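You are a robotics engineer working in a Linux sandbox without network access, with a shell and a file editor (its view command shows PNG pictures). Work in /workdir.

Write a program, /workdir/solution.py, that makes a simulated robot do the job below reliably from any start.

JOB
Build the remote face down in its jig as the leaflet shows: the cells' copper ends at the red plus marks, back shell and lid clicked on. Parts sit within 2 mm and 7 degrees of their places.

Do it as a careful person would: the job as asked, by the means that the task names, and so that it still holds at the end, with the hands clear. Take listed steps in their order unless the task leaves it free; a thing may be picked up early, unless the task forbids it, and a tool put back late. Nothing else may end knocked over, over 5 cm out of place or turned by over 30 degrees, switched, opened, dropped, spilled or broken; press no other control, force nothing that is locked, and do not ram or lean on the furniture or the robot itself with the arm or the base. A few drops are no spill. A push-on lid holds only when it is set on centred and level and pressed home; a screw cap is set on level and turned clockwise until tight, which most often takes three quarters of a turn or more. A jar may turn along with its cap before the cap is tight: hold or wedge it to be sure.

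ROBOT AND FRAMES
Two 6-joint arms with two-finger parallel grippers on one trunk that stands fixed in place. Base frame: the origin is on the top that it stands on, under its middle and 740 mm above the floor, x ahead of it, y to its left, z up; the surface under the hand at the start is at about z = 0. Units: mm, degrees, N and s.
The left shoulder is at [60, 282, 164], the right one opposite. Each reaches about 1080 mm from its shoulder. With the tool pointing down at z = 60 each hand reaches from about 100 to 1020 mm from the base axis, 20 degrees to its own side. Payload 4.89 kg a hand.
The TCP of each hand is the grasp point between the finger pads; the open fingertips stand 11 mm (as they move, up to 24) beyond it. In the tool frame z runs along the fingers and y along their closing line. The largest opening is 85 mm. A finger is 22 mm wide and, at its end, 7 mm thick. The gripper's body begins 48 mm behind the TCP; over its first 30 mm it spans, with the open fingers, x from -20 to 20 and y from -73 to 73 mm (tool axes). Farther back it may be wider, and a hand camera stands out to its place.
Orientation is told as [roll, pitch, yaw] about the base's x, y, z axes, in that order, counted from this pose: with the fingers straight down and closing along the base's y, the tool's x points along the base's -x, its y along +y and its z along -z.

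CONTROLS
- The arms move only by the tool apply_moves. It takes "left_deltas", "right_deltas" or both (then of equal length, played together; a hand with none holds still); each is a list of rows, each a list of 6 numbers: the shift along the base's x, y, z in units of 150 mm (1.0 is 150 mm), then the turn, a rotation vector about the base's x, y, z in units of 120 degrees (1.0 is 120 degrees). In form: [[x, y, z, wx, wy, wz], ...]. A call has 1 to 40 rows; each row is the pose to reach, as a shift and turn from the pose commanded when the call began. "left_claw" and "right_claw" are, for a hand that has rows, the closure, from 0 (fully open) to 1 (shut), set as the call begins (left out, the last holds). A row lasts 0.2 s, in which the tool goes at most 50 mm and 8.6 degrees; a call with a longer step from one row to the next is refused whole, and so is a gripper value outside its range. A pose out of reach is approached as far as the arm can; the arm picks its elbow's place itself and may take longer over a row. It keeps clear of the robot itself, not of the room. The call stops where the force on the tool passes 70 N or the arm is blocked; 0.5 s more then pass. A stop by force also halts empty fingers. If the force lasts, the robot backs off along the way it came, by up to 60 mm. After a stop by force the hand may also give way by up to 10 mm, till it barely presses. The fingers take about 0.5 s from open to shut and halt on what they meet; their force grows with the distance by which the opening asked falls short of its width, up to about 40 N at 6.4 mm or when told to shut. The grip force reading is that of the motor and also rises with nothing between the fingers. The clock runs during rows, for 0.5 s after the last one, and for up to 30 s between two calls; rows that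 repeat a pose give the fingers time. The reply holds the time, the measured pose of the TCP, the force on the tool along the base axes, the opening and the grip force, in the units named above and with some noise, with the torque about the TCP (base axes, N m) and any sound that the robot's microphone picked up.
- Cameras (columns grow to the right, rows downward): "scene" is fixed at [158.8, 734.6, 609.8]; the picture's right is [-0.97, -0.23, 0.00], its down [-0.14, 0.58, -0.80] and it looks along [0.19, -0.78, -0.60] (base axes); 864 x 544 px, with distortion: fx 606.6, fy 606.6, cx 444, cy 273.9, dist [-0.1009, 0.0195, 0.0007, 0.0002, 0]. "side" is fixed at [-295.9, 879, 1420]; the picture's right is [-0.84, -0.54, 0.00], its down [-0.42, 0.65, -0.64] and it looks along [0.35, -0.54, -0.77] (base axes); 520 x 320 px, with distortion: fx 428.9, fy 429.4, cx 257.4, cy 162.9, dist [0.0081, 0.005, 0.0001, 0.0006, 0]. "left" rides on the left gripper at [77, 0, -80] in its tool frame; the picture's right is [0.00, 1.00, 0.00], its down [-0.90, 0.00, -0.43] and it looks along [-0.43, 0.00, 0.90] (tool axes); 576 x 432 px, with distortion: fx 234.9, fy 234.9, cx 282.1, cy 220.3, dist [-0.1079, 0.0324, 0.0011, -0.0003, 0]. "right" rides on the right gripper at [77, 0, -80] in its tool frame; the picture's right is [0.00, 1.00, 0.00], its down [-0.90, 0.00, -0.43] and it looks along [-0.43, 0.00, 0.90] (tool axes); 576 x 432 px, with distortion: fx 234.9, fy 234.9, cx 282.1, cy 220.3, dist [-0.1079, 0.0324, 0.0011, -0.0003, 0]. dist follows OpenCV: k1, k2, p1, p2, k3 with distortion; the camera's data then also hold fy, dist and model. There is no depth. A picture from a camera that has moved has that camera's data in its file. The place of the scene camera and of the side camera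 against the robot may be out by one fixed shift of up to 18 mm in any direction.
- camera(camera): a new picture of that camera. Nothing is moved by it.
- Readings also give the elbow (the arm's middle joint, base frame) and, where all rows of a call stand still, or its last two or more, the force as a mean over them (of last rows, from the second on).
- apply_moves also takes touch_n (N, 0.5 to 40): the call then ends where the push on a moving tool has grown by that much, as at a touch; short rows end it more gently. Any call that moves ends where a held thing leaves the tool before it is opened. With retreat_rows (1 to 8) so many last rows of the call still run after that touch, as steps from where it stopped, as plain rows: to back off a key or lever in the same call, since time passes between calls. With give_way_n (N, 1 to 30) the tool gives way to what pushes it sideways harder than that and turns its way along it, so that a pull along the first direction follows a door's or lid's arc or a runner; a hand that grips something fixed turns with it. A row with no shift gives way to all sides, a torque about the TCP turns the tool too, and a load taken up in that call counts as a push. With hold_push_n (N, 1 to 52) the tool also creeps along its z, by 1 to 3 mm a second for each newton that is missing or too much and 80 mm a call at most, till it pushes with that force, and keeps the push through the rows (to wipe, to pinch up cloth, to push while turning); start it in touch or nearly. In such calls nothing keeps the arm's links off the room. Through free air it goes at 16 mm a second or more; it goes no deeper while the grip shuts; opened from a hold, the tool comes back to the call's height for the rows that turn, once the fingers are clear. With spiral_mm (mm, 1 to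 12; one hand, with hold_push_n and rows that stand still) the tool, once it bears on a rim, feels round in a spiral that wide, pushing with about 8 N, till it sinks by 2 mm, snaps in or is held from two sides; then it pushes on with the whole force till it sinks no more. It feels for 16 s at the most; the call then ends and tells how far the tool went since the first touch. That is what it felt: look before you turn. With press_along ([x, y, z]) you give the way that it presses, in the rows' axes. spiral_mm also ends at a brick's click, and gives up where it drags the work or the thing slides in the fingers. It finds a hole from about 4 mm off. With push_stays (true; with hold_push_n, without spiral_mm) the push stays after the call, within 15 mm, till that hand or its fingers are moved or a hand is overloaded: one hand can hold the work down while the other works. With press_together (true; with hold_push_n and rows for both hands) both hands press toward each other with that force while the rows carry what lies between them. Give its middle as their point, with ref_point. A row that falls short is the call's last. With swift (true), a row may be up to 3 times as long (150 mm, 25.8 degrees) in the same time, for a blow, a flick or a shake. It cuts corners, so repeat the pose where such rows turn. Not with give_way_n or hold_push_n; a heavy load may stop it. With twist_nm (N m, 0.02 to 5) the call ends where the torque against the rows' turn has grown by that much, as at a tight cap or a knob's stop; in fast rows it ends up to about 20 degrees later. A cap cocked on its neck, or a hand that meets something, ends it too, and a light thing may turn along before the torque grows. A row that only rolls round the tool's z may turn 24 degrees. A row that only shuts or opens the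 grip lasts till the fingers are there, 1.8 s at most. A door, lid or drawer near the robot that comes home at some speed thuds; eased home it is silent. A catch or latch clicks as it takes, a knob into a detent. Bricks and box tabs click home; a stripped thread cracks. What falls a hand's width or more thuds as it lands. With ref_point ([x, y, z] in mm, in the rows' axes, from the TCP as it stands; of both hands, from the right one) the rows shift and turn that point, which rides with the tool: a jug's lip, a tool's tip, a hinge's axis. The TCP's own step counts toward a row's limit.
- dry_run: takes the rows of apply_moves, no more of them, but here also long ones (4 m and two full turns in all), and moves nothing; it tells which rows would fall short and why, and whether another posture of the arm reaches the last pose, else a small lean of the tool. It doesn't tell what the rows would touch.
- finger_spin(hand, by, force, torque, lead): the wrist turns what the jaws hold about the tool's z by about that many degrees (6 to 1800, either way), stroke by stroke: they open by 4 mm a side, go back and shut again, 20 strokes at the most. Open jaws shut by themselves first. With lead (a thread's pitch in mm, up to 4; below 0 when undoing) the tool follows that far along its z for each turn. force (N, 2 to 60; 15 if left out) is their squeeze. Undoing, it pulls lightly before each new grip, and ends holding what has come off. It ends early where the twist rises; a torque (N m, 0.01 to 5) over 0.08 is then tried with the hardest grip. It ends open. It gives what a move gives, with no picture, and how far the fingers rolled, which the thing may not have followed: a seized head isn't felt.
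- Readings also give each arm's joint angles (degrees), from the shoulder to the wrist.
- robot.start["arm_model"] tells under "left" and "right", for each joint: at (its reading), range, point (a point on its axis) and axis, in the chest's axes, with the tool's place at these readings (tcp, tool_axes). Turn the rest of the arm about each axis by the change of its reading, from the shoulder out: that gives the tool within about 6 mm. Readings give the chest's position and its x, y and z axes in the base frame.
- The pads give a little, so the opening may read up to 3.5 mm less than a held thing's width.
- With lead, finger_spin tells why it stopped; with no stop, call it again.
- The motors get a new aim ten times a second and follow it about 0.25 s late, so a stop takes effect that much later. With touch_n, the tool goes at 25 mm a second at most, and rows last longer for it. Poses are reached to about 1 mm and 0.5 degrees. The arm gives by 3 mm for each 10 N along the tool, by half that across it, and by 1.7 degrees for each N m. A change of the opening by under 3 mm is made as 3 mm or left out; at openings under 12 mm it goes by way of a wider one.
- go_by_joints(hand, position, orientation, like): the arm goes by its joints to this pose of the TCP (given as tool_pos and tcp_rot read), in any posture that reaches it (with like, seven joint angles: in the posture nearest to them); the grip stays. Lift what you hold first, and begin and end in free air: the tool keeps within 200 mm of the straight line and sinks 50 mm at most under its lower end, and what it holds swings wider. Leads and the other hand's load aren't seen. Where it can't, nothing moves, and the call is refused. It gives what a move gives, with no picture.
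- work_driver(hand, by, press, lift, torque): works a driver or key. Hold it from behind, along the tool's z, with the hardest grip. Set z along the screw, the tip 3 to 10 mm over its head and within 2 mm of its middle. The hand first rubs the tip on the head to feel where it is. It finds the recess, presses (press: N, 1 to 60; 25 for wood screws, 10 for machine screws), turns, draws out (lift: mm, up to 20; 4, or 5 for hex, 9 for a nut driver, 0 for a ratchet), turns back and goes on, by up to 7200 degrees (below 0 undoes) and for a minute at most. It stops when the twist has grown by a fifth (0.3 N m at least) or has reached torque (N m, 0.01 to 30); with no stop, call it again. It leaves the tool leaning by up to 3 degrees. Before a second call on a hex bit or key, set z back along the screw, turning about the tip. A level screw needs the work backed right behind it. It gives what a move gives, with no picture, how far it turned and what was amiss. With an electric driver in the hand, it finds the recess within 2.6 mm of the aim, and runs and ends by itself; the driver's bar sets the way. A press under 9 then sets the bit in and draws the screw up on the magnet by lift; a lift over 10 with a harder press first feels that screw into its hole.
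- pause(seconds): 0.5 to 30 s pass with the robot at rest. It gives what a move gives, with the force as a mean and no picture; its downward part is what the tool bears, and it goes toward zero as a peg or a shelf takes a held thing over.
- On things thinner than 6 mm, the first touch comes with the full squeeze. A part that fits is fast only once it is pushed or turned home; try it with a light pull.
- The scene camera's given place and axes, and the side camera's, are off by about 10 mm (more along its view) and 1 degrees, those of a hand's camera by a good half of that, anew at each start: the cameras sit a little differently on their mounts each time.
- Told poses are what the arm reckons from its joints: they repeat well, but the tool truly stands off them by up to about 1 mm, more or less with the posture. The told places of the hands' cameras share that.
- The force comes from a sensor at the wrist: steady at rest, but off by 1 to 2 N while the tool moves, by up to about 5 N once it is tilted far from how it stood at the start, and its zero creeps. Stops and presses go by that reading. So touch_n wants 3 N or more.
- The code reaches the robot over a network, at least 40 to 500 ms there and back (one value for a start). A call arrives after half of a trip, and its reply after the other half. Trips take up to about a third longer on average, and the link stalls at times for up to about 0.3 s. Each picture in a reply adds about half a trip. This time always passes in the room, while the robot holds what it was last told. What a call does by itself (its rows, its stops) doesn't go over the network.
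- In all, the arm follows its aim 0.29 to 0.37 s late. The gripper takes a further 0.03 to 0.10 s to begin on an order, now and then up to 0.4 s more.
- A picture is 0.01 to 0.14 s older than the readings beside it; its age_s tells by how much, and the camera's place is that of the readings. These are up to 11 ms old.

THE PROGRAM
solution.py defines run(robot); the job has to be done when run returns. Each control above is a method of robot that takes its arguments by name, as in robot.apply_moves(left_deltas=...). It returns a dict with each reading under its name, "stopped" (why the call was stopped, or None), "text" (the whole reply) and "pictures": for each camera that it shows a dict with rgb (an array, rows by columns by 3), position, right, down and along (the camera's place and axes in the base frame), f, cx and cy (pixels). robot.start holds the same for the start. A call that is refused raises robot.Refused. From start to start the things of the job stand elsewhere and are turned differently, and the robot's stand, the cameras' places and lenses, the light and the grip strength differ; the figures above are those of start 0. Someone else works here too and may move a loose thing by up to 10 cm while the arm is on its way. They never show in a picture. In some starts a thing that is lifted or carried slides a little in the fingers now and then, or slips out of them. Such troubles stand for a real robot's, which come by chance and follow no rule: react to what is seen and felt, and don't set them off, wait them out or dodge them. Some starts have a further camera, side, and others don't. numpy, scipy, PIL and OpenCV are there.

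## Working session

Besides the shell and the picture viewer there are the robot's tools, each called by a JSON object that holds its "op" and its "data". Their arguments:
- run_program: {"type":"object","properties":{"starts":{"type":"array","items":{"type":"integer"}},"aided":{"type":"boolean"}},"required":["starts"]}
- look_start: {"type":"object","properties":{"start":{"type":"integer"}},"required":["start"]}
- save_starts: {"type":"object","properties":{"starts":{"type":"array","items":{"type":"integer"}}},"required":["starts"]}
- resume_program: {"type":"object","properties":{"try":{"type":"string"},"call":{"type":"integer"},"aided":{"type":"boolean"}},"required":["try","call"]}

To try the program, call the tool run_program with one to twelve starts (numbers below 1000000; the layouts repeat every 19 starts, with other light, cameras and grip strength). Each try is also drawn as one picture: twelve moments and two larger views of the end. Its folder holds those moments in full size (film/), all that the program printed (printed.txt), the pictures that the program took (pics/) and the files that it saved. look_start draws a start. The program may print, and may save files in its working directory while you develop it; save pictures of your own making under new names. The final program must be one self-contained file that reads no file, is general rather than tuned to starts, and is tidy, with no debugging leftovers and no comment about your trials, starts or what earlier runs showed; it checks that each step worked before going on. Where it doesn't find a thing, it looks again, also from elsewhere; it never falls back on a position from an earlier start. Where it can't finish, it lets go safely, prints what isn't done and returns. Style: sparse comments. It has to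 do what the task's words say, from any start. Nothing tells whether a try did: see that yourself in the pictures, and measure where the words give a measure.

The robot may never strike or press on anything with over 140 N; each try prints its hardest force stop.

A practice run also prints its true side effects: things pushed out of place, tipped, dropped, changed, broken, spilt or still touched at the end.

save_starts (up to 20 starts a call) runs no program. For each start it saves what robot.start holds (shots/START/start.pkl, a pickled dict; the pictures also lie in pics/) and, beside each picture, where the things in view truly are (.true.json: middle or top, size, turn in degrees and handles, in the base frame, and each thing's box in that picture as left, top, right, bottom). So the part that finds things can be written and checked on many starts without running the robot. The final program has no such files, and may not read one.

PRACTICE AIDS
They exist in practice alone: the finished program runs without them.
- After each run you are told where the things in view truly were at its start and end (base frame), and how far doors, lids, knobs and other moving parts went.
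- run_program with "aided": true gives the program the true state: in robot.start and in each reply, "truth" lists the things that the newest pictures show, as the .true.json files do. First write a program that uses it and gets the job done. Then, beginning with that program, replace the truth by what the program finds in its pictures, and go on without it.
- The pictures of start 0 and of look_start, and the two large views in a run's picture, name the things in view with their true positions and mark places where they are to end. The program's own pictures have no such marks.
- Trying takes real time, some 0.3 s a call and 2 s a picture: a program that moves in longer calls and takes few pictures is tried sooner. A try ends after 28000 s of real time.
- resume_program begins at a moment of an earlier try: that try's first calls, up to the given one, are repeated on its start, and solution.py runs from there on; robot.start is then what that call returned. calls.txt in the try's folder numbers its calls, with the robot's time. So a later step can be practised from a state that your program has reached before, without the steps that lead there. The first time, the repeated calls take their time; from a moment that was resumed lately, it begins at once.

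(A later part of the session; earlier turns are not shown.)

```bash
cd /workdir; cat src/p5*
```

```text
# ---------------------------------------------------------------- the job

def note(*words):
    pass


PUT, HAND_OVER, TURN_OVER, DRAG = 'put', 'hand over', 'turn over', 'drag'


class Grip:
    """A tool pose in a part's frame, the part's width there, and how far under it the jaws are told to shut."""

    def __init__(self, tips, width, squeeze, cost, use):
        self.tool = backed(tips, tip_reach(width))
        self.width, self.squeeze, self.cost, self.use = width, squeeze, cost, use
        self.on_table = use in (HAND_OVER, TURN_OVER)


def top_grips(tips, width, squeeze=7.0, sidestep=0.0, cost=0.0, use=PUT):
    """Upright grips and, for places that the arm can't reach upright, leaning ones."""
    grips = []
    for flip, lean in itertools.product((0, 180), (0, 15, -15, 26, -26, 36)):
        rise = abs(np.tan(np.radians(lean))) * (PAD_HALF - sidestep)
        leaning = tips @ pose(yaw=flip) @ tool_at(sidestep * np.sign(lean), 0, rise, 0, lean)
        grips.append(Grip(leaning, width, squeeze, cost + 40 * abs(lean), use))
    return grips


def pokes(step, T):
    """Ways to set the shut fingertips on top of a part, however it lies."""
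    x, y, _ = apply(T, [step.press_x or step.model.middle[0], 0, step.model.middle[2]])
    top = apply(T, step.model.corners)[:, 2].max()
    return [grip for yaw in (0, 45, 90, 135) for grip in top_grips(inv(T) @ pose(x, y, top, yaw), 0.0, sidestep=8, use=DRAG)]


def end_grips(model):
    """Grips on the ends of a thin part that lies flat; they leave its upper half free."""
    return [Grip(pose(-up * model.high[0], 0, 4.5 - PAD_HALF, pitch=90 * up) @ tool_at(0, 0, 0, 90 + 90 * up),
                 2 * model.high[1], 4.0, 0, HAND_OVER) for up in (1, -1)]


def turning_grips(model):
    """Grips on an end of a part that lies upside down; the more they lean, the farther it can be turned."""
    grips = []
    for quarter, lean in itertools.product(range(4), (-30, -15, 0)):
        length, width = model.high[quarter % 2], 2 * model.high[1 - quarter % 2]
        corner = pose(z=model.high[2]) @ UPSIDE_DOWN @ pose(yaw=90 * quarter) @ tool_at(-0.75 * length, 0, lean / 30, 0, lean)
        grips.append(Grip(corner @ pose(-PAD_HALF), width, 5.0, 30 * (30 + lean + width - 2 * model.high[:2].min()), TURN_OVER))
    return grips


class Step:
    """A part's seat in the jig and its grips.

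    Counted from the seat, the part meets its guides at the height `entry` and is within them under `inside`.
    With a lead it comes down that far beside its seat, to pass the window.
    """

    def __init__(self, model, seat, grips, entry, inside, press_x=0.0, lead=0.0, clicks=False):
        self.model, self.seat, self.grips = model, seat, grips
        self.entry, self.inside, self.press_x, self.lead, self.clicks = entry, inside, press_x, lead, clicks


CELL_GRIPS = top_grips(pose(z=-1.7), 10.5, sidestep=8)
STEPS = [
    Step(DISPLAY, pose(45, 0, 11), top_grips(pose(), 34, 4) + top_grips(pose(yaw=90), 36, 4, cost=400), 3.0, 1.0),
    Step(BUTTON, pose(9, 0, 11),
         top_grips(pose(-4, 0, -0.6), 28, 4) + top_grips(pose(0, 0, -0.6, 90), 13, 4, cost=700), 4.0, 2.0, -4),
    Step(MAT, pose(-31.2, 0, 11), top_grips(pose(z=-1), 38, 4) + top_grips(pose(0, 0, -1, 90), 50, 4, cost=400), 3.0, 1.0),
    Step(WINDOW, pose(74, 0, 11), top_grips(pose(0, 0, 6, 90), 4.6) + end_grips(WINDOW), 5.0, 3.0),
    Step(BOARD, pose(-1, 0, 16.1),
         [grip for yaw in (0, 45, 90, 135) for grip in top_grips(pose(3, 0, 3.2, yaw), 12, cost=3 * yaw)], 3.9, 1.2, 3),
    Step(BACK, pose(0, 0, 16), top_grips(pose(5, 0, 5), 50.4), 6.5, 3.2, 5, lead=1.8, clicks=True),
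    Step(PLATE, pose(-68.05, 0, 21), top_grips(pose(0, 0, 4.8, 90), 3) + end_grips(PLATE), 5.7, 3.7),
    Step(CELL, pose(-44, 9.5, 26.25), CELL_GRIPS, 9.5, 7.5),
    Step(CELL, pose(-44, -9.5, 26.25, 180), CELL_GRIPS, 9.5, 7.5),
    Step(LID, pose(-46.4, 0, 24.3),
         top_grips(pose(z=3), 50.2) + top_grips(pose(0, 0, 5.5, 90), 60, cost=900), 4.0, 2.6, clicks=True),
]
NUDGES = [(0, 0), (0.8, 0), (-0.8, 0), (0, 0.8), (0, -0.8)]
PLUS_MARK = [(8 + x, y, -5.2) for x, y in 1.5 * compass(4)]
ATTEMPTS, PATIENCE = 20, 800.0
SEATED = 1.3
OPEN_TABLE = np.array([405.0, 0, 0])
DRAG_LENGTH = 45.0
TURNING_LEAN = 80.0
WRIST_SAG = 1.3

# Where the camera is held over the bench, on the hand's own side: x, y, height and yaw.
OVERVIEWS = [(320, 260, 350, 0), (320, 120, 330, 0), (320, 200, 300, -60)]
SWEEP = [(330, y, 230, -90) for y in (0, 150, 300, 440)] + [(330, 400, 350, -90)]
CLOSE_SWEEP = [(x, y, 190, yaw) for x, yaw in ((230, -45), (370, -125), (530, -90)) for y in range(-40, 600, 125)]


class Job:
    def __init__(self, robot):
        self.link = Link(robot)
        self.room = Room([self.link.base(name) for name in ('left', 'right')], self.things)
        self.left, self.right = (Hand(self.link, self.room, name) for name in ('left', 'right'))
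        self.left.other, self.right.other = self.right, self.left
        self.hand = None
        self.jig = {}
        self.places = {}
        self.stands = []
        self.disturbed = False
        self.misses = []
        self.setbacks = []
        self.placed = []

    def use(self, hand):
        if hand is not self.hand:
            hand.other.travel(hand.other.rest, FULL_OPENING)
            self.hand = hand

    def look(self, tag):
        return self.hand.look()

    def work(self):
        """The jig and the parts in it, each with its pose in the jig."""
        return [(JIG, pose())] + [(step.model, step.seat) for step in self.placed]

    def screens(self):
        return [(model, self.jig[self.hand] @ at) for model, at in self.work()]

    def things(self):
        """What a carried part has to pass over, as boxes with their frames."""
        waiting = [step.model.footprint(self.places[step]) for step in STEPS[len(self.placed) + 1:] if step in self.places]
        return [(model.boxes, T) for model, T in self.screens()] + waiting

    # ---- getting to know the bench

    def survey(self):
        for hand in (self.left, self.right):
            hand.move(shifted(hand.tool, z=max(0.0, 340 - hand.tool[2, 3])), 40)
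            hand.move(tool_at(380, 250 * hand.side, 340), 40)
        views = []
        for hand in (self.right, self.left):
            self.use(hand)
            self.calibrate()
            views += self.sweep(SWEEP)
        self.room.leaflet, self.room.leaflet_boxes = find_leaflet(views), LEAFLET.boxes
        note('room', self.room.leaflet, self.room.left, self.room.right, self.room.front)
        for step in sorted(STEPS, key=lambda step: (step.model in (WINDOW, PLATE), -np.prod(step.model.high - step.model.low))):
            self.spot(step, views)
        self.stands = [(np.array([[-70, 70, -70, 70, 0, STANDS_Z]]), pose(*T[:2, 3])) for T in self.places.values() if T[2, 3] > 10]

    def sweep(self, lookouts):
        hand, views = self.hand, []
        for x, y, height, yaw in lookouts:
            goal = hand.looking_at(np.array([x, y * hand.side, 0]), height, yaw * hand.side)
            route = hand.route(goal, opening=FULL_OPENING)
            if hand.reaches(FULL_OPENING, route):
                hand.follow(route, FULL_OPENING)
                views.append(self.look('low'))
                if height > 300:
                    self.room.widen(views[-1])
        return views

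    def calibrate(self):
        """Finds the jig, and from three views of it how the camera sits on the hand."""
        hand = self.hand
        for lookout in OVERVIEWS:
            score, jig = max(map(find_jig, self.sweep([lookout])), key=first, default=(0, None))
            note('overview', score, jig)
            if score < RECOGNISED:
                continue
            views = []
            for yaw, lean, distance in ((0, CAMERA_LEAN, 175), (70 * hand.side, 0, 165), (-70 * hand.side, 0, 165)):
                hand.travel(hand.looking_at(jig[:3, 3] * [1, 1, 0], distance, yaw, lean))
                views.append(self.look('calib'))
            scores, poses = zip(*map(find_jig, views))
            note('close', np.array(scores), *poses)
            if min(scores) > RECOGNISED and max(turn_between(T, poses[0]) for T in poses) < 10:
                self.jig[hand], quality = fit_mount(hand, views, poses)
                note('calib', hand.name, self.jig[hand], quality, untwist(inv(NOMINAL_MOUNT) @ hand.mount))
                if quality > 0.4:
                    return
                hand.mount = NOMINAL_MOUNT
        raise Stuck('the jig was not found')

    # ---- finding a part

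    def doubts(self, step):
        return ([(model, T, 2.0 if model is step.model else 0.2) for model, T in self.screens()]
                + [(other.model, T, 2.0 if other.model is step.model else 0.8) for other, T in self.places.items() if other is not step]
                + [(step.model, T, 0.25) for T in self.misses])

    def spot(self, step, views):
        """Looks for the part in these views and notes its place."""
        score, T, view = recognise(step.model, views, self.doubts(step))
        note('spot', step.model.name, score, T)
        if score > RECOGNISED - 0.1:
            others = [other for other in views if other is not view and other.shows(step.model, T)]
            self.places[step] = settle_on(step.model, T, [view] + others[:2])[1]
            note('at', self.places[step], len(others))
        return step in self.places

    def find(self, step, near=None):
        """Looks round the place where the part was, and then all over the bench."""
        if near is not None:
            x, y = near[:2, 3]
            if y * self.hand.side < -150:
                self.use(self.hand.other)
            x, y = np.clip(x, 300, 400), min(y * self.hand.side, 480)
            if self.spot(step, self.sweep([(x, y - 100, 230, -90), (x, y, 230, -90)])):
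                return
        for lookouts in (SWEEP, CLOSE_SWEEP):
            for hand in (self.hand, self.hand.other):
                self.use(hand)
                if self.spot(step, self.sweep(lookouts)):
                    return
        self.misses = []
        raise Lost('it is nowhere to be seen')

    def locate(self, step, views):
        """Updates the part's place from close views; returns those views that show it there."""
        model, before = step.model, self.places.pop(step)
        score, T, _ = recognise(model, views[-1:], self.doubts(step), [before])
        note('seen', score, T)
        if score < RECOGNISED - 0.3:
            self.misses.append(before)
            self.find(step, before)
            return []
        score, T = settle_on(model, T, views[-1:], self.screens())
        if len(views) > 1:
            pair = [views[-1], max(views[:-1], key=lambda view: norm((view.camera - views[-1].camera)[:3, 3]))]
            joint, U = max(settle_on(model, T, pair, self.screens(), self.disturbed),
                           settle_on(model, before, pair, self.screens()), key=first)
            note('joint', joint, score)
            T, views = (U, views) if joint > max(score - 0.25, RECOGNISED - 0.1) else (T, views[-1:])
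        if model.lies_flat(T):
            ways = (T, model.half_turned(T, 'roll'))
            T = min(ways, key=lambda U: turn_between(U, before) + 360 * cramped(model, U, views[0]))
        self.places[step] = T
        note('part', T, len(views))
        return views

    # ---- taking a part

    def meeting_pose(self, hand):
        return tool_at(375, 20 * hand.side, 90, -90 * hand.side, -45)

    def off_seat(self, step, T):
        """How far the part is from its seat, and by how much it is turned from it."""
        seat = self.jig[self.hand] @ step.seat
        return norm(T[:2, 3] - seat[:2, 3]), min(turn_between(T @ same, seat) for same in step.model.symmetries)

    def failures(self, T):
        """The hands and widths of the grips that have failed on the part at this place."""
        return [(hand, grip.width) for hand, grip, place in self.setbacks if norm(place[:2, 3] - T[:2, 3]) < 10]

    def options(self, step, T):
        """Yields the ways to take the part or, where that keeps failing, to drag it."""
        failures = self.failures(T)
        widths = [width for _, width in failures]
        distance, turn = self.off_seat(step, T)
        reluctance = -500 if distance < 2.5 and turn < 8 and not failures else 2200 - 900 * np.count_nonzero(widths)
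        grips = turning_grips(step.model) if step.model.posture(T) == OVERTURNED else step.grips
        ways = [(grip, T @ same) for grip in grips for same in step.model.symmetries] + [(grip, T) for grip in pokes(step, T)]
        for hand, (grip, U) in itertools.product((self.left, self.right), ways):
            take, seat = U @ grip.tool, self.jig[hand] @ step.seat
            if take[2, 2] > -0.6:
                continue
            put = {PUT: seat @ grip.tool, HAND_OVER: self.meeting_pose(hand)}.get(grip.use, take)
            room = min(hand.clearance(shifted(V, z=z), grip.width + 14, hand.other.rest) for V in (take, put) for z in (0, 40))
            if room > 0 and self.obstruction(inv(self.jig[hand]) @ take, grip.width) < self.slack(step.model, U, grip):
                cost = (grip.cost + 200 * (hand is not self.hand) + 20 * max(0, 15 - room) + 2 * turn_between(U, seat)
                        + abs(hand.wrist_turn(take)) + abs(hand.wrist_turn(put)) + reluctance * (grip.use == DRAG)
                        + 400 * widths.count(grip.width) + 150 * failures.count((hand, grip.width)))
                yield cost, hand, grip, U, take, put

    def choose(self, step, T):
        """Picks a hand and a grip; returns the grip and the part's pose, renamed if it is alike both ways round."""
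        for _, hand, grip, U, take, put in sorted(self.options(step, T), key=first)[:25]:
            self.use(hand)
            opening = grip.width + 16
            if hand.reaches(opening, hand.route(take, opening=opening), hand.route(put, take, opening=grip.width)):
                hand.grip = grip
                note('chose', hand.name, grip.width, grip.cost, grip.use)
                return grip, U
        self.misses = [miss for miss in self.misses if norm((miss - T)[:2, 3]) > 15] + [self.places.pop(step)]
        raise Stuck('no hand reaches it')

    def step_aside(self, take, target):
        """Takes the camera to where it sees the target from another side than it does from the grip."""
        hand, yaw, narrow = self.hand, split_turn(take)[0], self.hand.grip.width + 16
        places = [tool_at(*take[:3, 3], yaw + turn) for turn in (70, -70, 40, -40)]
        places += [hand.looking_at(target, 150, yaw + turn, lean) for lean in (0, -20) for turn in (70, -70, 40, -40, 120, -120)]
        for U, opening in itertools.product(map(hand.raised, places), (FULL_OPENING, narrow)):
            if hand.clearance(U, opening) > 3 and hand.reaches(opening, hand.route(U, opening=opening), hand.route(take, U, opening=narrow)):
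                return hand.travel(U, opening)
< truncated lines 294-361 >
...e it lies toward the open table."""
        inward = OPEN_TABLE - T[:3, 3]

        def merit(way):
            return (sum(bareness(step.model, T, view, way) for view in views) + 0.03 * way @ inward / max(norm(inward), 100)
                    - (self.hand.clearance(shifted(T @ grip.tool, *DRAG_LENGTH * way), 0) < 3))
        motion = pose(*DRAG_LENGTH * max(np.c_[compass(16), np.zeros(16)], key=merit))
        note('drag', motion)
        self.drag(step.model, T, grip, motion)
        self.places[step] = self.landing(step.model, motion @ T)

    def landing(self, model, T):
        """Where a part that is let go at T is to be expected."""
        U = model.grounded(T)
        points = np.vstack([model.corners, model.edges[:, :3]])
        return shifted(U, z=self.lift_over_work(apply(inv(self.jig[self.hand]) @ U, points)))

    def bare_spots(self):
        """Places on the open table, the freest first."""
        taken = np.array([T[:3, 3] for _, T in self.things() + self.stands])
        spots = [OPEN_TABLE + [x, y, 0] for x in (0, 30) for y in range(-90, 91, 30)]
        return sorted(spots, key=lambda spot: 0.5 * spot[0] - norm(taken - spot).min())

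    def set_down(self, hand):
        """Puts what the hand holds on bare table; returns the part's pose."""
        model, held = hand.load
        tool = tool_at(0, 0, 0, split_turn(hand.tool)[0]) if hand.grip.on_table else hand.tool
        goal = shifted(tool, *self.bare_spots()[0] - apply(tool @ held, model.middle))
        hand.travel(hand.raised(goal))
        hand.feel(shifted(goal, z=-4), 5)
        T = hand.tool @ held
        hand.release()
        return T

    def turning_poses(self):
        """Poses with the tool nearly level and as low as it can be, the best first."""
        hand, poses = self.hand, []
        for (rank, spot), yaw in itertools.product(enumerate(self.bare_spots()), range(-180, 180, 15)):
            T = tool_at(*spot, yaw, TURNING_LEAN)
            points = hand.underside(T)
            T = shifted(T, z=2 + max(-points[:, 2].min(), lift_over(points, self.things() + self.stands, 5)))
            room = min(hand.clearance(T), hand.clearance(hand.raised(T)))
            if room > 0:
                poses.append((T[2, 3] + 0.5 * rank + 0.3 * max(0, 20 - room), T))
        return [T for _, T in sorted(poses, key=first)]

    def turn_over(self, step):
        """Swings the held part up past the vertical and lets it tip onto its right side."""
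        hand, (model, held) = self.hand, self.hand.load
        for T in self.turning_poses()[:12]:
            route = hand.route(shifted(T, z=12))
            if hand.reaches(FULL_OPENING, route, [T]):
                hand.follow(route)
                hand.feel(T, 8)
                note('turning', T @ DOWN, hand.tool @ held)
                hand.play([hand.tool] * 5, hand.grip.width + 12)
                hand.load = None
                self.places[step] = model.grounded(pose(*apply(T @ held, model.middle), yaw_of(T @ pose(pitch=70) @ held)))
                return hand.move(shifted(hand.tool, z=40), 10)
        self.places[step] = self.set_down(hand)
        raise Stuck('there is no room to turn it over')

    def close_on(self, model, T):
        """Shuts the fingers on the part; tells whether they have it."""
        hand, grip = self.hand, self.hand.grip
        hand.open_to(max(0.0, grip.width - grip.squeeze))
        note('grip', untwist(inv(T @ grip.tool) @ hand.tool), hand.opening, hand.read('finger_force'), hand.read('ft_force'))
        hand.load = (model, inv(hand.tool) @ T) if hand.holding else None
        return hand.holding

    def watch_load(self, view):
        model, held = self.hand.load
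        if not self.hand.holding:
            raise Stuck('it slipped out of the fingers')
        now, quality = track(model, held, view)
        self.hand.load = model, now
        note('held', untwist(now @ inv(held)), quality, self.hand.opening)

    def hand_over(self, step):
        """The other hand takes the part by its top."""
        giver, taker, model = self.hand, self.hand.other, step.model
        giver.travel(self.meeting_pose(giver))
        self.watch_load(self.look('offered'))
        giver_tool = self.jig[taker] @ inv(self.jig[giver]) @ giver.tool
        T = giver_tool @ giver.load[1] @ pose(z=-WRIST_SAG)
        grip = max((g for g in step.grips if not g.cost and g.use == PUT), key=lambda g: -(T @ g.tool)[0, 0])
        self.hand, views = taker, []
        taker.travel(backed(T @ grip.tool, 110), grip.width + 16)
        for distance, roll in ((40, 45), (16, 0)):
            taker.move(backed(T @ grip.tool, distance) @ pose(yaw=roll * taker.side))
            views.append(self.look('taking'))
        T, quality = fit_edges(model, T, views, [1.5, 1.5, 0.01, 2, 2, 2], [(finger_model(giver.opening), giver_tool)], T)
        note('offered', untwist(inv(giver_tool @ giver.load[1]) @ T), quality)
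        taker.grip = grip
        for depth in (0.0, 2.3):
            taker.move(backed(T @ grip.tool, 9), opening=grip.width + 12)
            if taker.feel(backed(T @ grip.tool, -0.7 - depth), 5, opening=grip.width + 6):
                note('touched', untwist(inv(T @ grip.tool) @ taker.tool))
            if self.close_on(model, T @ pose(z=-depth)):
                break
        else:
            raise Stuck('the other hand did not get it')
        giver.open_to(giver.opening + 8)
        giver.load = None
        taker.move(backed(taker.tool, 40), 8)
        giver.move(backed(giver.tool, 80))
        giver.travel(giver.rest, FULL_OPENING)
        self.watch_load(self.look('lifted'))

    # ---- putting it in

    def see_jig(self, view):
        hand = self.hand
        model, at = next((item for item in self.work() if item[0] is BACK), (JIG, pose()))
        screens = [screen for screen in self.screens() if screen[0] is not model] + [(hand.load[0], hand.tool @ hand.load[1])]
        T, quality = fit_edges(model, self.jig[hand] @ at, [view], [0.7, 0.7, 0.3, 0.1, 0.1, 0.3], screens)
        note('jig', untwist(inv(self.jig[hand]) @ T @ inv(at)), quality)
        return T @ inv(at)

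    def read_mark(self, step):
        """Turns a cell's seat so that its copper end comes to the plus mark."""
        view = self.look('marks')

        def redness(seat):
            return view.sample(view.likeness('red', 0.7), self.jig[self.hand] @ seat, PLUS_MARK).mean()
        note('marks', redness(step.seat), redness(CELL.half_turned(step.seat, 'yaw')))
        step.seat = max((step.seat, CELL.half_turned(step.seat, 'yaw')), key=redness)

    def lift_over_work(self, points):
        """How far the points, told in the jig's frame, have to be raised to clear the work."""
        return lift_over(points, [(model.boxes, at) for model, at in self.work()])

    def obstruction(self, tool, width):
        """The same for the fingers at a tool pose."""
        if norm(tool[:2, 3]) > 170:
            return 0.0
        soles = [(x, side * (width / 2 + y), tip_reach(width) - rise) for side in (1, -1)
                 for half, thick, rise in ((PAD_HALF, PAD_THICK, 0), (8, 13.5, 4.5))
                 for x in np.linspace(-half, half, 12) for y in np.arange(0.5, thick + 2, 1.0)]
        return self.lift_over_work(apply(tool, soles))

    def put(self, step):
        """Lowers the part into its guides and lets go; one that won't go in is set down to be taken afresh."""
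        hand = self.hand

        def tool(jig, height, x=0.0, y=0.0):
            return jig @ shifted(step.seat, x, y, height) @ inv(hand.load[1])

        def caught():
            note('down', let_go, untwist(inv(jig @ step.seat) @ hand.tool @ hand.load[1]), hand.read('ft_force'))
            return (inv(jig @ step.seat) @ hand.tool @ hand.load[1])[2, 3] > max(let_go + 1.1, step.inside)
        for x, y in NUDGES:
            hand.travel(tool(self.jig[hand], max(step.entry, self.obstruction(tool(pose(), 0), hand.grip.width)) + 7))
            view = self.look('over')
            self.watch_load(view)
            jig = self.see_jig(view)
            let_go = self.obstruction(tool(pose(), 0), hand.grip.width)
            hand.move(tool(jig, max(step.entry, let_go) + 2.5, x + step.lead, y))
            if step.lead and not hand.feel(tool(jig, step.entry - 1.7, x + step.lead, y), 5, 1.5):
                hand.feel(tool(jig, step.entry - 1.7, x, y), 5, 1.5)
            hand.feel(tool(jig, let_go - 0.7 * (let_go == 0), x, y), 7, 1.5)
            if caught():
                hand.joggle((1.0, 1.8), 3.5)
            if not caught():
                hand.release()
                self.places[step] = jig @ step.seat
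                return
        self.places[step] = self.set_down(hand)
        raise Stuck('it does not go in')

    def fingertips(self, step, T, height):
        """The pose of the shut fingers over the part's top."""
        return tool_at(*apply(T, [step.press_x, 0, step.model.high[2]]) + [0, 0, tip_reach(0) + height], split_turn(self.hand.tool)[0])

    def press(self, step, force):
        """Presses on the part; tells how far it then stands proud of its seat."""
        hand, seat = self.hand, self.jig[self.hand] @ step.seat
        hand.move(self.fingertips(step, seat, 7), opening=0)
        touched = hand.feel(self.fingertips(step, seat, -2 - 0.4 * force), force, 2)
        note('press', force, touched, hand.tool[2, 3] - self.fingertips(step, seat, 0)[2, 3], hand.read('ft_force'))
        return hand.tool[2, 3] - self.fingertips(step, seat, 0)[2, 3] if touched else -np.inf

    def clicked(self, step):
        return step.clicks and self.link.clicks > 0

    def finish(self, step):
        """Presses the part home, and checks by touch, sound and sight that it sits as it should."""
        hand, seat = self.hand, self.jig[self.hand] @ step.seat
        hand.move(self.fingertips(step, seat, 13))
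        height = self.press(step, 8)
        if step.clicks and -2 < height < 3:
            for force in (25, 40):
                if not self.clicked(step):
                    height = self.press(step, force)
            if not self.clicked(step):
                hand.play([hand.tool] * 25, hold_push_n=50)
                note('held push', hand.tool[2, 3] - self.fingertips(step, seat, 0)[2, 3], hand.read('ft_force'))
        hand.move(self.fingertips(step, seat, 13))
        hand.move(hand.raised(hand.tool), opening=FULL_OPENING)
        T, quality = fit_edges(step.model, seat, [self.look('pressed')], [1, 1, 0.5, 1, 1, 2], self.screens())
        note('pressed', untwist(inv(seat) @ T), quality)
        seated = -2 < height < (0.8 if step.clicks else SEATED) and quality > 0.3
        if not (seated or self.clicked(step)):
            raise Stuck('it does not sit in its place')

    def back_off(self, step):
        """Brings the hands clear after a mishap."""
        hand = self.hand
        if hand.other.load:
            self.hand = hand.other
            hand.load = None
            hand.open_to(hand.opening + 6)
            hand.move(backed(hand.tool, 60), 8)
            hand.travel(hand.rest, FULL_OPENING)
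            hand = self.hand
        if hand.load and (self.clicked(step) or not hand.holding):
            self.places[step] = self.landing(step.model, hand.tool @ hand.load[1])
            hand.load = None
        if not hand.load:
            hand.open_to(min(FULL_OPENING, hand.opening + 4))
        hand.play(hand.between(hand.tool, hand.raised(hand.tool), 8))

    def attempt(self, step):
        """One go at a step; tells whether the part is in."""
        model = step.model
        if not self.hand.load:
            grip, T, views = self.examine(step)
            if grip.use == DRAG:
                return self.shove(step, T, grip, views)
            if grip.use == HAND_OVER and cramped(model, T, views[0]):
                raise Stuck('something is in the way of the fingers')
            self.pick(model, T, grip)
            self.hand.move(self.hand.raised(self.hand.tool), 8)
            self.watch_load(self.look('lifted'))
        if self.hand.grip.use == TURN_OVER:
            self.turn_over(step)
            return False
        if self.hand.grip.use == HAND_OVER:
            self.hand_over(step)
        self.put(step)
        self.finish(step)
        return True

    def shove(self, step, T, grip, views):
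        """Drags the part onto its seat if that is near, or else into the open; tells whether it is in."""
        distance, turn = self.off_seat(step, T)
        if distance > 25 or turn > 45 or len(self.failures(T)) > 3:
            self.drag_clear(step, T, grip, views)
            self.setbacks.append((self.hand, grip, T))
            return False
        seat = self.jig[self.hand] @ step.seat
        U = min((T @ same for same in step.model.symmetries), key=lambda U: turn_between(U, seat))
        self.drag(step.model, T, grip, levelled(seat) @ inv(levelled(U)))
        self.places[step] = seat
        self.finish(step)
        return True

    def assemble(self, step):
        self.misses, self.setbacks, self.link.clicks = [], [], 0
        reason, began = None, self.link.readings['time']
        for attempt in range(ATTEMPTS):
            self.disturbed = attempt > 0
            try:
                if reason:
                    self.back_off(step)
                if self.clicked(step) or self.attempt(step):
                    return
            except MISHAPS as trouble:
                note('TROUBLE', trouble)
                self.look('trouble')
                if step in self.places and self.hand.grip:
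                    self.setbacks.append((self.hand, self.hand.grip, self.places[step]))
                reason, before = trouble, reason
                if isinstance(reason, Lost) and isinstance(before, Lost) or self.link.readings['time'] > began + PATIENCE:
                    break
        raise Stuck(f'{step.model.name}: {reason}')

    def build(self):
        for step in STEPS[len(self.placed):]:
            note('==', step.model.name)
            if step.model is CELL:
                self.read_mark(step)
            self.assemble(step)
            self.placed.append(step)
            self.places.pop(step, None)

    def withdraw(self):
        """Sets down what a hand still holds and takes the hands away."""
        for hand in (self.left, self.right):
            if hand.load:
                with contextlib.suppress(Stuck):
                    self.set_down(hand)
        for hand in (self.left, self.right):
            hand.travel(hand.rest)

    def run(self):
        try:
            self.survey()
            self.build()
        except MISHAPS as trouble:
            note('GAVE UP', trouble)
            print(f'Not done ({trouble}):', ', '.join(step.model.name for step in STEPS[len(self.placed):]))
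        try:
            self.withdraw()
        except Stuck as trouble:
            print(f'The hands could not be taken away: {trouble}')


def run(robot):
    Job(robot).run()
```

```bash
cd /workdir; sed -n 292,363p src/p5*
```

```text
            if hand.clearance(U, opening) > 3 and hand.reaches(opening, hand.route(U, opening=opening), hand.route(take, U, opening=narrow)):
                return hand.travel(U, opening)
        return hand.travel(hand.raised(take), narrow)

    def examine(self, step):
        """Looks at the part from two sides and ends with the open fingers over it."""
        model, views = step.model, []
        if step not in self.places:
            self.find(step)
        for _ in range(7):
            grip, T = self.choose(step, self.places[step])
            hand, take = self.hand, T @ grip.tool
            views = [view for view in views if view.hand is hand]
            if views:
                hand.travel(self.over(model, T, grip), grip.width + 16)
            else:
                self.step_aside(take, apply(T, model.middle))
            views = self.locate(step, views + [self.look('hover' if views else 'aside')])
            if len(views) > 1:
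                U = min((self.places[step] @ same for same in model.symmetries), key=lambda U: turn_between(U, T))
                if norm(U[:3, 3] - T[:3, 3]) < 5 and turn_between(U, T) < 12:
                    return grip, U, views
        raise Stuck('it does not stay in one place')

    @staticmethod
    def headroom(model, T, grip):
        """How far the fingertips are under the part's top when they hold it."""
        tips = apply(T @ grip.tool, [[x, y * grip.width / 2, tip_reach(grip.width)] for x in (-11, 11) for y in (-1, 1)])
        return apply(T, model.corners)[:, 2].max() - tips[:, 2].min()

    def over(self, model, T, grip):
        """The tool pose from which the fingers come down on the part."""
        take = T @ grip.tool
        along_pads = np.array([0, 0, 1]) - take[2, 1] * take[:3, 1]
        height = self.headroom(model, T, grip) + max(9, 36 - apply(T, model.corners)[:, 2].max())
        return shifted(take, *height * along_pads / along_pads[2])

    def slack(self, model, T, grip):
        """By how much the fingers may stop short of a grip and still hold the part."""
        return 0.33 * self.headroom(model, T, grip) if grip.use != DRAG else np.inf

    def pick(self, model, T, grip):
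        hand = self.hand
        if tilt_of(T) < 3 or model is CELL and abs(T[2, 0]) < 0.1:
            T = levelled(T)
        if grip.use == HAND_OVER and abs(T[2, 0]) > 0.97:
            T = at_rest(model, T, pose(z=T[2, 3] + model.middle[2] * T[2, 2], pitch=-90 * np.sign(T[2, 0])), T[:3, 3] + [0, 0, 1e4])
        take = T @ grip.tool
        hand.travel(self.over(model, T, grip), grip.width + 12)
        if hand.feel(shifted(take, z=-2 * grip.on_table), 5, opening=grip.width + 6):
            note('touched on the way down', hand.tool[2, 3] - take[2, 3], self.slack(model, T, grip))
            if hand.tool[2, 3] - take[2, 3] > self.slack(model, T, grip) + grip.on_table:
                raise Stuck('something is in the way of the fingers')
        if not self.close_on(model, T):
            raise Stuck('the fingers did not get it')

    def drag(self, model, T, grip, motion):
        """Moves the part along with a light push of the shut fingertips on its top."""
        hand, top = self.hand, T @ grip.tool
        hand.travel(self.over(model, T, grip), 0)
        if not hand.feel(shifted(top, z=apply(T, model.middle)[2] - apply(T, model.corners)[:, 2].max() - 3), 4, 2):
            raise Stuck('it is not under the fingers')
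        goal = motion @ hand.tool
        goal[2, 3] = hand.tool[2, 3]
        hand.joggle((1.2,), 3, hand.between(hand.tool, goal, 2, 3), touch_n=15)
        note('dragged', untwist(inv(goal) @ hand.tool))
        hand.move(shifted(hand.tool, z=13), 8)

    def drag_clear(self, step, T, grip, views):
        """Drags a part that can't be gripped where it lies toward the open table."""
        inward = OPEN_TABLE - T[:3, 3]
```

```bash
cd /workdir; cat src/p4*
```

```text
# ---------------------------------------------------------------- arms

SHOULDER_Z, UPPER_ARM, FOREARM, WRIST_LENGTH, WRIST_OFFSET = 164.0, 425.0, 392.0, 242.0, 134.0
ROW_SHIFT, ROW_TURN = 40.0, 8.0
TRAVEL_Z, STANDS_Z, CARRY_GAP = 47.0, 28.0, 6.0
DETOURS = [(0, 0, 0), (70, 0, 0), (-70, 0, 0), (150, 0, 0), (-150, 0, 0), (0, 100, 0), (0, -100, 0),
           (0, 0, 150), (70, 0, 200), (-100, 0, 200)]


def tool_at(x, y, z, yaw=0.0, lean=0.0):
    """A tool pose; a positive lean swings the fingers toward the camera's side."""
    return pose(x, y, z, yaw, lean) @ DOWN


def split_turn(T):
    """A tool's turn about the vertical, and the tilt (rotation vector) that remains."""
    upright = T @ DOWN
    yaw = yaw_of(upright)
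    return yaw, untwist(pose(yaw=-yaw) @ upright)[3:]


def chain(a, b, radius, n):
    return np.c_[np.linspace(a, b, n), np.full(n, radius)]


def gap_between(balls, others):
    return (norm(balls[:, None, :3] - others[:, :3]) - balls[:, None, 3] - others[:, 3]).min()


def backed(T, distance):
    """A tool pose drawn back along its own axis."""
    return T @ pose(z=-distance)


MAST = np.vstack([chain((0, 0, 20), (0, 0, 100), 60, 3), chain((0, 0, 130), (0, 0, 700), -2, 30),
                  chain((-60, 0, 130), (-60, 0, 1000), 20, 30)])


class Link:
    """Passes calls to the robot and keeps its newest readings."""

    def __init__(self, robot):
        self.robot = robot
        self.readings = dict(robot.start)
        self.clicks = 0

    def base(self, name):
        return np.array(self.readings['arm_model'][name]['point'][0][:2])

    def call(self, control, **arguments):
        try:
            reply = getattr(self.robot, control)(**arguments)
        except self.robot.Refused as refusal:
            raise Stuck(f'{control} was refused: {refusal}')
        self.readings.update(reply)
        self.clicks += 'snap' in str(reply.get('heard'))
        return reply


class Room:
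    """What the arms must keep clear of. Until it has been seen, they stay close to their bases."""

    def __init__(self, bases, things=list):
        self.bases, self.things = bases, things
        self.left, self.right, self.front = 500.0, -520.0, 600.0
        self.leaflet, self.leaflet_boxes = pose(525, yaw=-90), LEAFLET.boxes * [3, 3, 1, 1, 1, 1]

    def widen(self, view):
        x, y, _ = table_points(view).T
        if len(x) > 500:
            self.left, self.right = max(self.left, np.sort(y)[-5]), min(self.right, np.sort(y)[5])
            self.front = max(self.front, np.sort(x)[-5])

    def holds(self, points):
        x, y = points[:, 0], points[:, 1]
        off_bases = np.minimum(*(norm(points[:, :2] - base) for base in self.bases)) > 85
        return off_bases & (x > 20) & (x < self.front - 10) & (y > self.right + 10) & (y < self.left - 10)

    def clearance(self, balls):
        p, radius = balls[:, :3], balls[:, 3]
        leaflet = distance_to(apply(inv(self.leaflet), p), self.leaflet_boxes)
        return (np.minimum.reduce([p[:, 1] - self.right, self.front - p[:, 0], leaflet]) - radius).min()


class Hand:
    def __init__(self, link, room, name):
        self.link, self.room, self.name = link, room, name
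        self.side = 1 if name == 'left' else -1
        self.base = link.base(name)
        self.plinth = chain((*self.base, 0), (*self.base, 80), 92, 3)
        self.mount = NOMINAL_MOUNT.copy()
        self.other = None
        self.grip = None
        self.load = None
        self.rest = pose(*self.base, 0, -62 * self.side) @ tool_at(235, -WRIST_OFFSET * self.side, 700)

    def read(self, what):
        return np.array(self.link.readings[f'{self.name}_{what}'], float)

    @property
    def tool(self):
        roll, pitch, yaw = self.read('tcp_rot')
        return pose(*self.read('tool_pos'), yaw, pitch, roll) @ DOWN

    @property
    def opening(self):
        return float(self.read('gripper_width'))

    @property
    def holding(self):
        return abs(self.opening - self.grip.width) < 1.6

    def heading(self, T):
        d = T[:2, 3] - WRIST_LENGTH * T[:2, 2] - self.base
        return np.degrees(np.arctan2(d[1], d[0]) + self.side * np.arcsin(min(1.0, WRIST_OFFSET / norm(d))))

    def wrist_turn(self, T):
        return wrap(split_turn(T)[0] - self.heading(T))

    def arm_balls(self, T):
        """Balls (x, y, z, radius) that cover the arm with its tool at T, or None out of reach."""
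        h = np.radians(self.heading(T))
        ahead, inward = np.array([np.cos(h), np.sin(h), 0]), self.side * np.array([np.sin(h), -np.cos(h), 0])
        shoulder = np.r_[self.base, SHOULDER_Z]
        wrist = T[:3, 3] - WRIST_LENGTH * T[:3, 2]
        link = self.side * np.cross(inward, T[:3, 2])
        knuckle = wrist - 100 * link / norm(link)
        out, up = (knuckle - shoulder) @ ahead, knuckle[2] - SHOULDER_Z
        span = np.hypot(out, up)
        roll = np.degrees(np.arctan2(link @ T[:3, 1], -link @ T[:3, 0]))
        if span > UPPER_ARM + FOREARM - 6 or norm(wrist[:2] - self.base) < 226 or abs(roll) > 170 or norm(link) < 0.55:
            return None
        lift = np.arctan2(out, up) - np.arccos((UPPER_ARM ** 2 + span ** 2 - FOREARM ** 2) / (2 * UPPER_ARM * span))
        elbow = shoulder + UPPER_ARM * (np.sin(lift) * ahead + [0, 0, np.cos(lift)])
        end = knuckle - WRIST_OFFSET * inward
        return np.vstack([chain(shoulder - [0, 0, 140], shoulder + [0, 0, 20], 62, 4),
                          chain(shoulder, shoulder + 155 * inward, 60, 4),
                          chain(shoulder + 138 * inward, elbow + 138 * inward, 50, 8),
                          chain(elbow + 25 * inward, elbow + 147 * inward, 58, 3), chain(elbow, end, 42, 8),
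                          chain(end - 15 * inward, knuckle, 42, 4), chain(knuckle, wrist, 42, 3),
                          chain(wrist - 20 * T[:3, 2], T[:3, 3] - 80 * T[:3, 2], 42, 5)])

    def hand_balls(self, T, opening):
        y, tip = opening / 2, tip_reach(opening)
        balls = [(77, 0, -92, 32), (45, 0, -105, 30)]
        for s in (1, -1):
            balls += [(0, s * (y + 4), tip - 8, 13), (0, s * (y + 8), tip - 28, 16), (0, s * (y + 14), tip - 48, 22),
                      (0, s * (y / 2 + 28), -50, 24)]
        if self.load:
            model, held = self.load
            balls += [(*p, 3) for p in apply(held, model.corners)]
        balls = np.array(balls, float)
        return np.c_[apply(T, balls[:, :3]), balls[:, 3]]

    def clearance(self, T, opening=None, other_at=None):
        """Room to spare with the tool at T; below zero where the pose can't be taken."""
        arm = self.arm_balls(T)
        if arm is None:
            return -np.inf
        hand = self.hand_balls(T, self.opening if opening is None else opening)
        other = self.other.arm_balls(self.other.tool if other_at is None else other_at)
        body = np.vstack([MAST, self.other.plinth] + ([] if other is None else [other + [0, 0, 0, 9]]))
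        balls = np.vstack([arm, hand])
        overhead = np.vstack([arm[8:-5], hand[:2]])
        return min(self.room.clearance(balls), gap_between(balls, body), (overhead[:, 2] - overhead[:, 3]).min() - 25,
                   gap_between(np.vstack([arm[-8:], hand]), np.vstack([self.plinth, arm[:16] + [0, 0, 0, 9]])))

    def between(self, A, B, step=ROW_SHIFT, turn=ROW_TURN, detour=(0, 0, 0)):
        """Poses from A to B; the wrist turns the way that keeps it off its stop."""
        (yaw_a, tilt_a), (yaw_b, tilt_b) = split_turn(A), split_turn(B)
        way, swing = B[:3, 3] - A[:3, 3], wrap(yaw_b - yaw_a)
        if norm(way[:2]) > 30 or abs(swing) > 10:
            swing = self.heading(B) + self.wrist_turn(B) - self.heading(A) - self.wrist_turn(A)
        t = np.linspace(0, 1, 101)[:, None]
        curve = A[:3, 3] + t * way + np.sin(np.pi * t) * detour
        speed = 100 * norm(np.diff(curve, axis=0)).max()
        n = int(np.ceil(max(speed / step, np.hypot(swing, norm(tilt_b - tilt_a)) / turn, 1)))
        return [pose(*(A[:3, 3] + t * way + np.sin(np.pi * t) * np.array(detour)), yaw_a + t * swing)
                @ twist(np.r_[0, 0, 0, tilt_a + t * (tilt_b - tilt_a)]) @ DOWN for t in np.arange(1, n + 1) / n]

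    def underside(self, T):
        """Points of the gripper and its load that may come near the bench."""
        model, held = self.load
        points = [lattice(box, 60) for box in gripper_boxes(self.grip.width)] + [lattice([-42, 42, -42, 42, -280, -150], 45)]
        return apply(T, np.vstack(points + [apply(held, model.hull)]))

    def lift(self, T):
        """How far T has to be raised to pass over what lies on the bench. A load is kept low, so that it can't fall far."""
        if not self.load:
            return max(0.0, TRAVEL_Z - apply(T, patch(-PAD_HALF, PAD_HALF, -20, 20, tip_reach(0), 2, 2))[:, 2].min())
        points = self.underside(T) - [0, 0, CARRY_GAP]
        return max(STANDS_Z - points[:, 2].min(), lift_over(points, self.room.things(), 12))

    def raised(self, T):
        return shifted(T, z=self.lift(T))

    def ways_across(self, A, B):
        """Yields paths from A to B; a load goes beside the work rather than along over it."""
        ways = (self.between(A, B, ROW_SHIFT * (0.6 if self.load else 1), detour=detour) for detour in DETOURS)
        if self.load and norm(B[:2, 3] - A[:2, 3]) > 100:
            things = self.room.things()
            beside = self.between(A, B, 0.7 * ROW_SHIFT, detour=np.r_[(B - A)[:2, 3] / 4 + [70, 0], 0])

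            def exposure(way):
                return sum(lift_over((T @ self.load[1])[None, :3, 3] * [1, 1, 0], things, 10) > 0 for T in way)
            ways = itertools.chain(sorted([next(ways), beside], key=exposure), ways)
        for way in ways:
            lifts = ndimage.maximum_filter1d([self.lift(T) for T in [A] + way], 3)
            yield [shifted(T, z=z) for T, z in zip([A] + way, lifts)]

    def route(self, goal, start=None, other_at=None, opening=None):
        """Poses that lead up, across and down to the goal, or None where every way is blocked."""
        start = self.tool if start is None else start
        A, B = self.raised(start), self.raised(goal)
        ends = min(self.clearance(T, opening, other_at) for T in (A, B))
        best, most = None, min(0.0, self.clearance(A, opening, other_at) - 1)
        for across in self.ways_across(A, B):
            room = min(self.clearance(T, opening, other_at) for T in across[1:])
            if room > most:
                best, most = across, room
            if room >= min(25, ends - 3):
                break
        if best is None:
            return None
        up = self.between(start, best[0], 15) if best[0][2, 3] > start[2, 3] + 0.5 else []
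        down = self.between(best[-1], goal, 15) if best[-1][2, 3] > goal[2, 3] + 0.01 else []
        return up + best[1:] + down

    @staticmethod
    def rows(start, poses):
        rows, turn = [], np.zeros(3)
        for T in poses:
            short = untwist(T @ inv(start))[3:]
            turn = min((short, short * (1 - 360 / max(norm(short), 1e-6))), key=lambda way: norm(way - turn))
            rows.append([*((T[:3, 3] - start[:3, 3]) / 150), *(turn / 120)])
        return rows

    def reaches(self, opening, *routes):
        """Asks the robot whether the arm gets along these routes; wide open fingers may be what hinders it."""
        if not all(routes):
            return False
        poses = [T for route in routes for T in route[::-max(1, len(route) // 8)][::-1]]
        if 'every row is in reach' in self.link.call('dry_run', **{self.name + '_deltas': self.rows(self.tool, poses)})['text']:
            return True
        if self.opening < opening + 8:
            return False
        self.open_to(opening)
        return self.reaches(FULL_OPENING, *routes)

    def play(self, poses, opening=None, **options):
        """Runs through the poses; returns why it was stopped, or None."""
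        if opening is not None:
            options[self.name + '_claw'] = float(np.clip(1 - opening / FULL_OPENING, 0, 1))
        start = self.tool
        while poses:
            n = next((i for i, T in enumerate(poses[:40]) if turn_between(start, T) > 170), 40)
            stopped = self.link.call('apply_moves', **{self.name + '_deltas': self.rows(start, poses[:n])}, **options)['stopped']
            if stopped:
                return stopped
            start, poses = poses[:n][-1], poses[n:]
        return None

    def follow(self, poses, opening=None):
        stopped = self.play(poses + poses[-1:], opening)
        if stopped:
            raise Stuck(stopped)
        if norm(self.tool[:3, 3] - poses[-1][:3, 3]) > 6:
            raise Stuck(f'the {self.name} arm fell short')

    def move(self, goal, step=15.0, opening=None):
        self.follow(self.between(self.tool, goal, step), opening)

    def travel(self, goal, opening=None):
        start = self.tool
        near = norm(goal[:2, 3] - start[:2, 3]) < 8 and turn_between(goal, start) < 15
        poses = self.between(start, goal, 15) if near else self.route(goal, opening=opening)
        if poses is None:
            raise Stuck(f'the {self.name} arm has no free way')
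        self.follow(poses, opening)

    def gently(self, poses, opening=None, **limits):
        """Runs through the poses; tells whether a touch has ended that."""
        stopped = self.play(poses, opening, **limits)
        if stopped and 'as much as was asked' not in stopped:
            raise Stuck(stopped)
        return bool(stopped)

    def feel(self, goal, force, step=3.0, opening=None):
        return self.gently(self.between(self.tool, goal, step) + [goal], opening, touch_n=force)

    def joggle(self, radii, force, lead=(), **limits):
        """Bears down lightly and moves in small circles, so that a caught part drops into its guides."""
        middle = lead[-1] if lead else self.tool
        circles = [shifted(middle, *radius * way) for radius in radii for way in compass(10)]
        self.gently([*lead, *circles, *[middle] * 4], hold_push_n=force, press_along=[0, 0, -1], **limits)

    def open_to(self, opening):
        self.play([self.tool] * 2, opening)

    def release(self):
        self.open_to(self.grip.width + 3)
        self.load = None
        self.move(shifted(self.tool, z=12), 5)

    def look(self):
        return View(self.link.call('camera', camera=self.name)['pictures'][self.name], self)

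    def looking_at(self, target, distance, yaw=0.0, lean=CAMERA_LEAN):
        """The tool pose that has the target on the camera's axis."""
        T = tool_at(0, 0, 0, yaw, lean)
        return shifted(T, *(target - apply(T @ self.mount, [0, 0, distance])))
```

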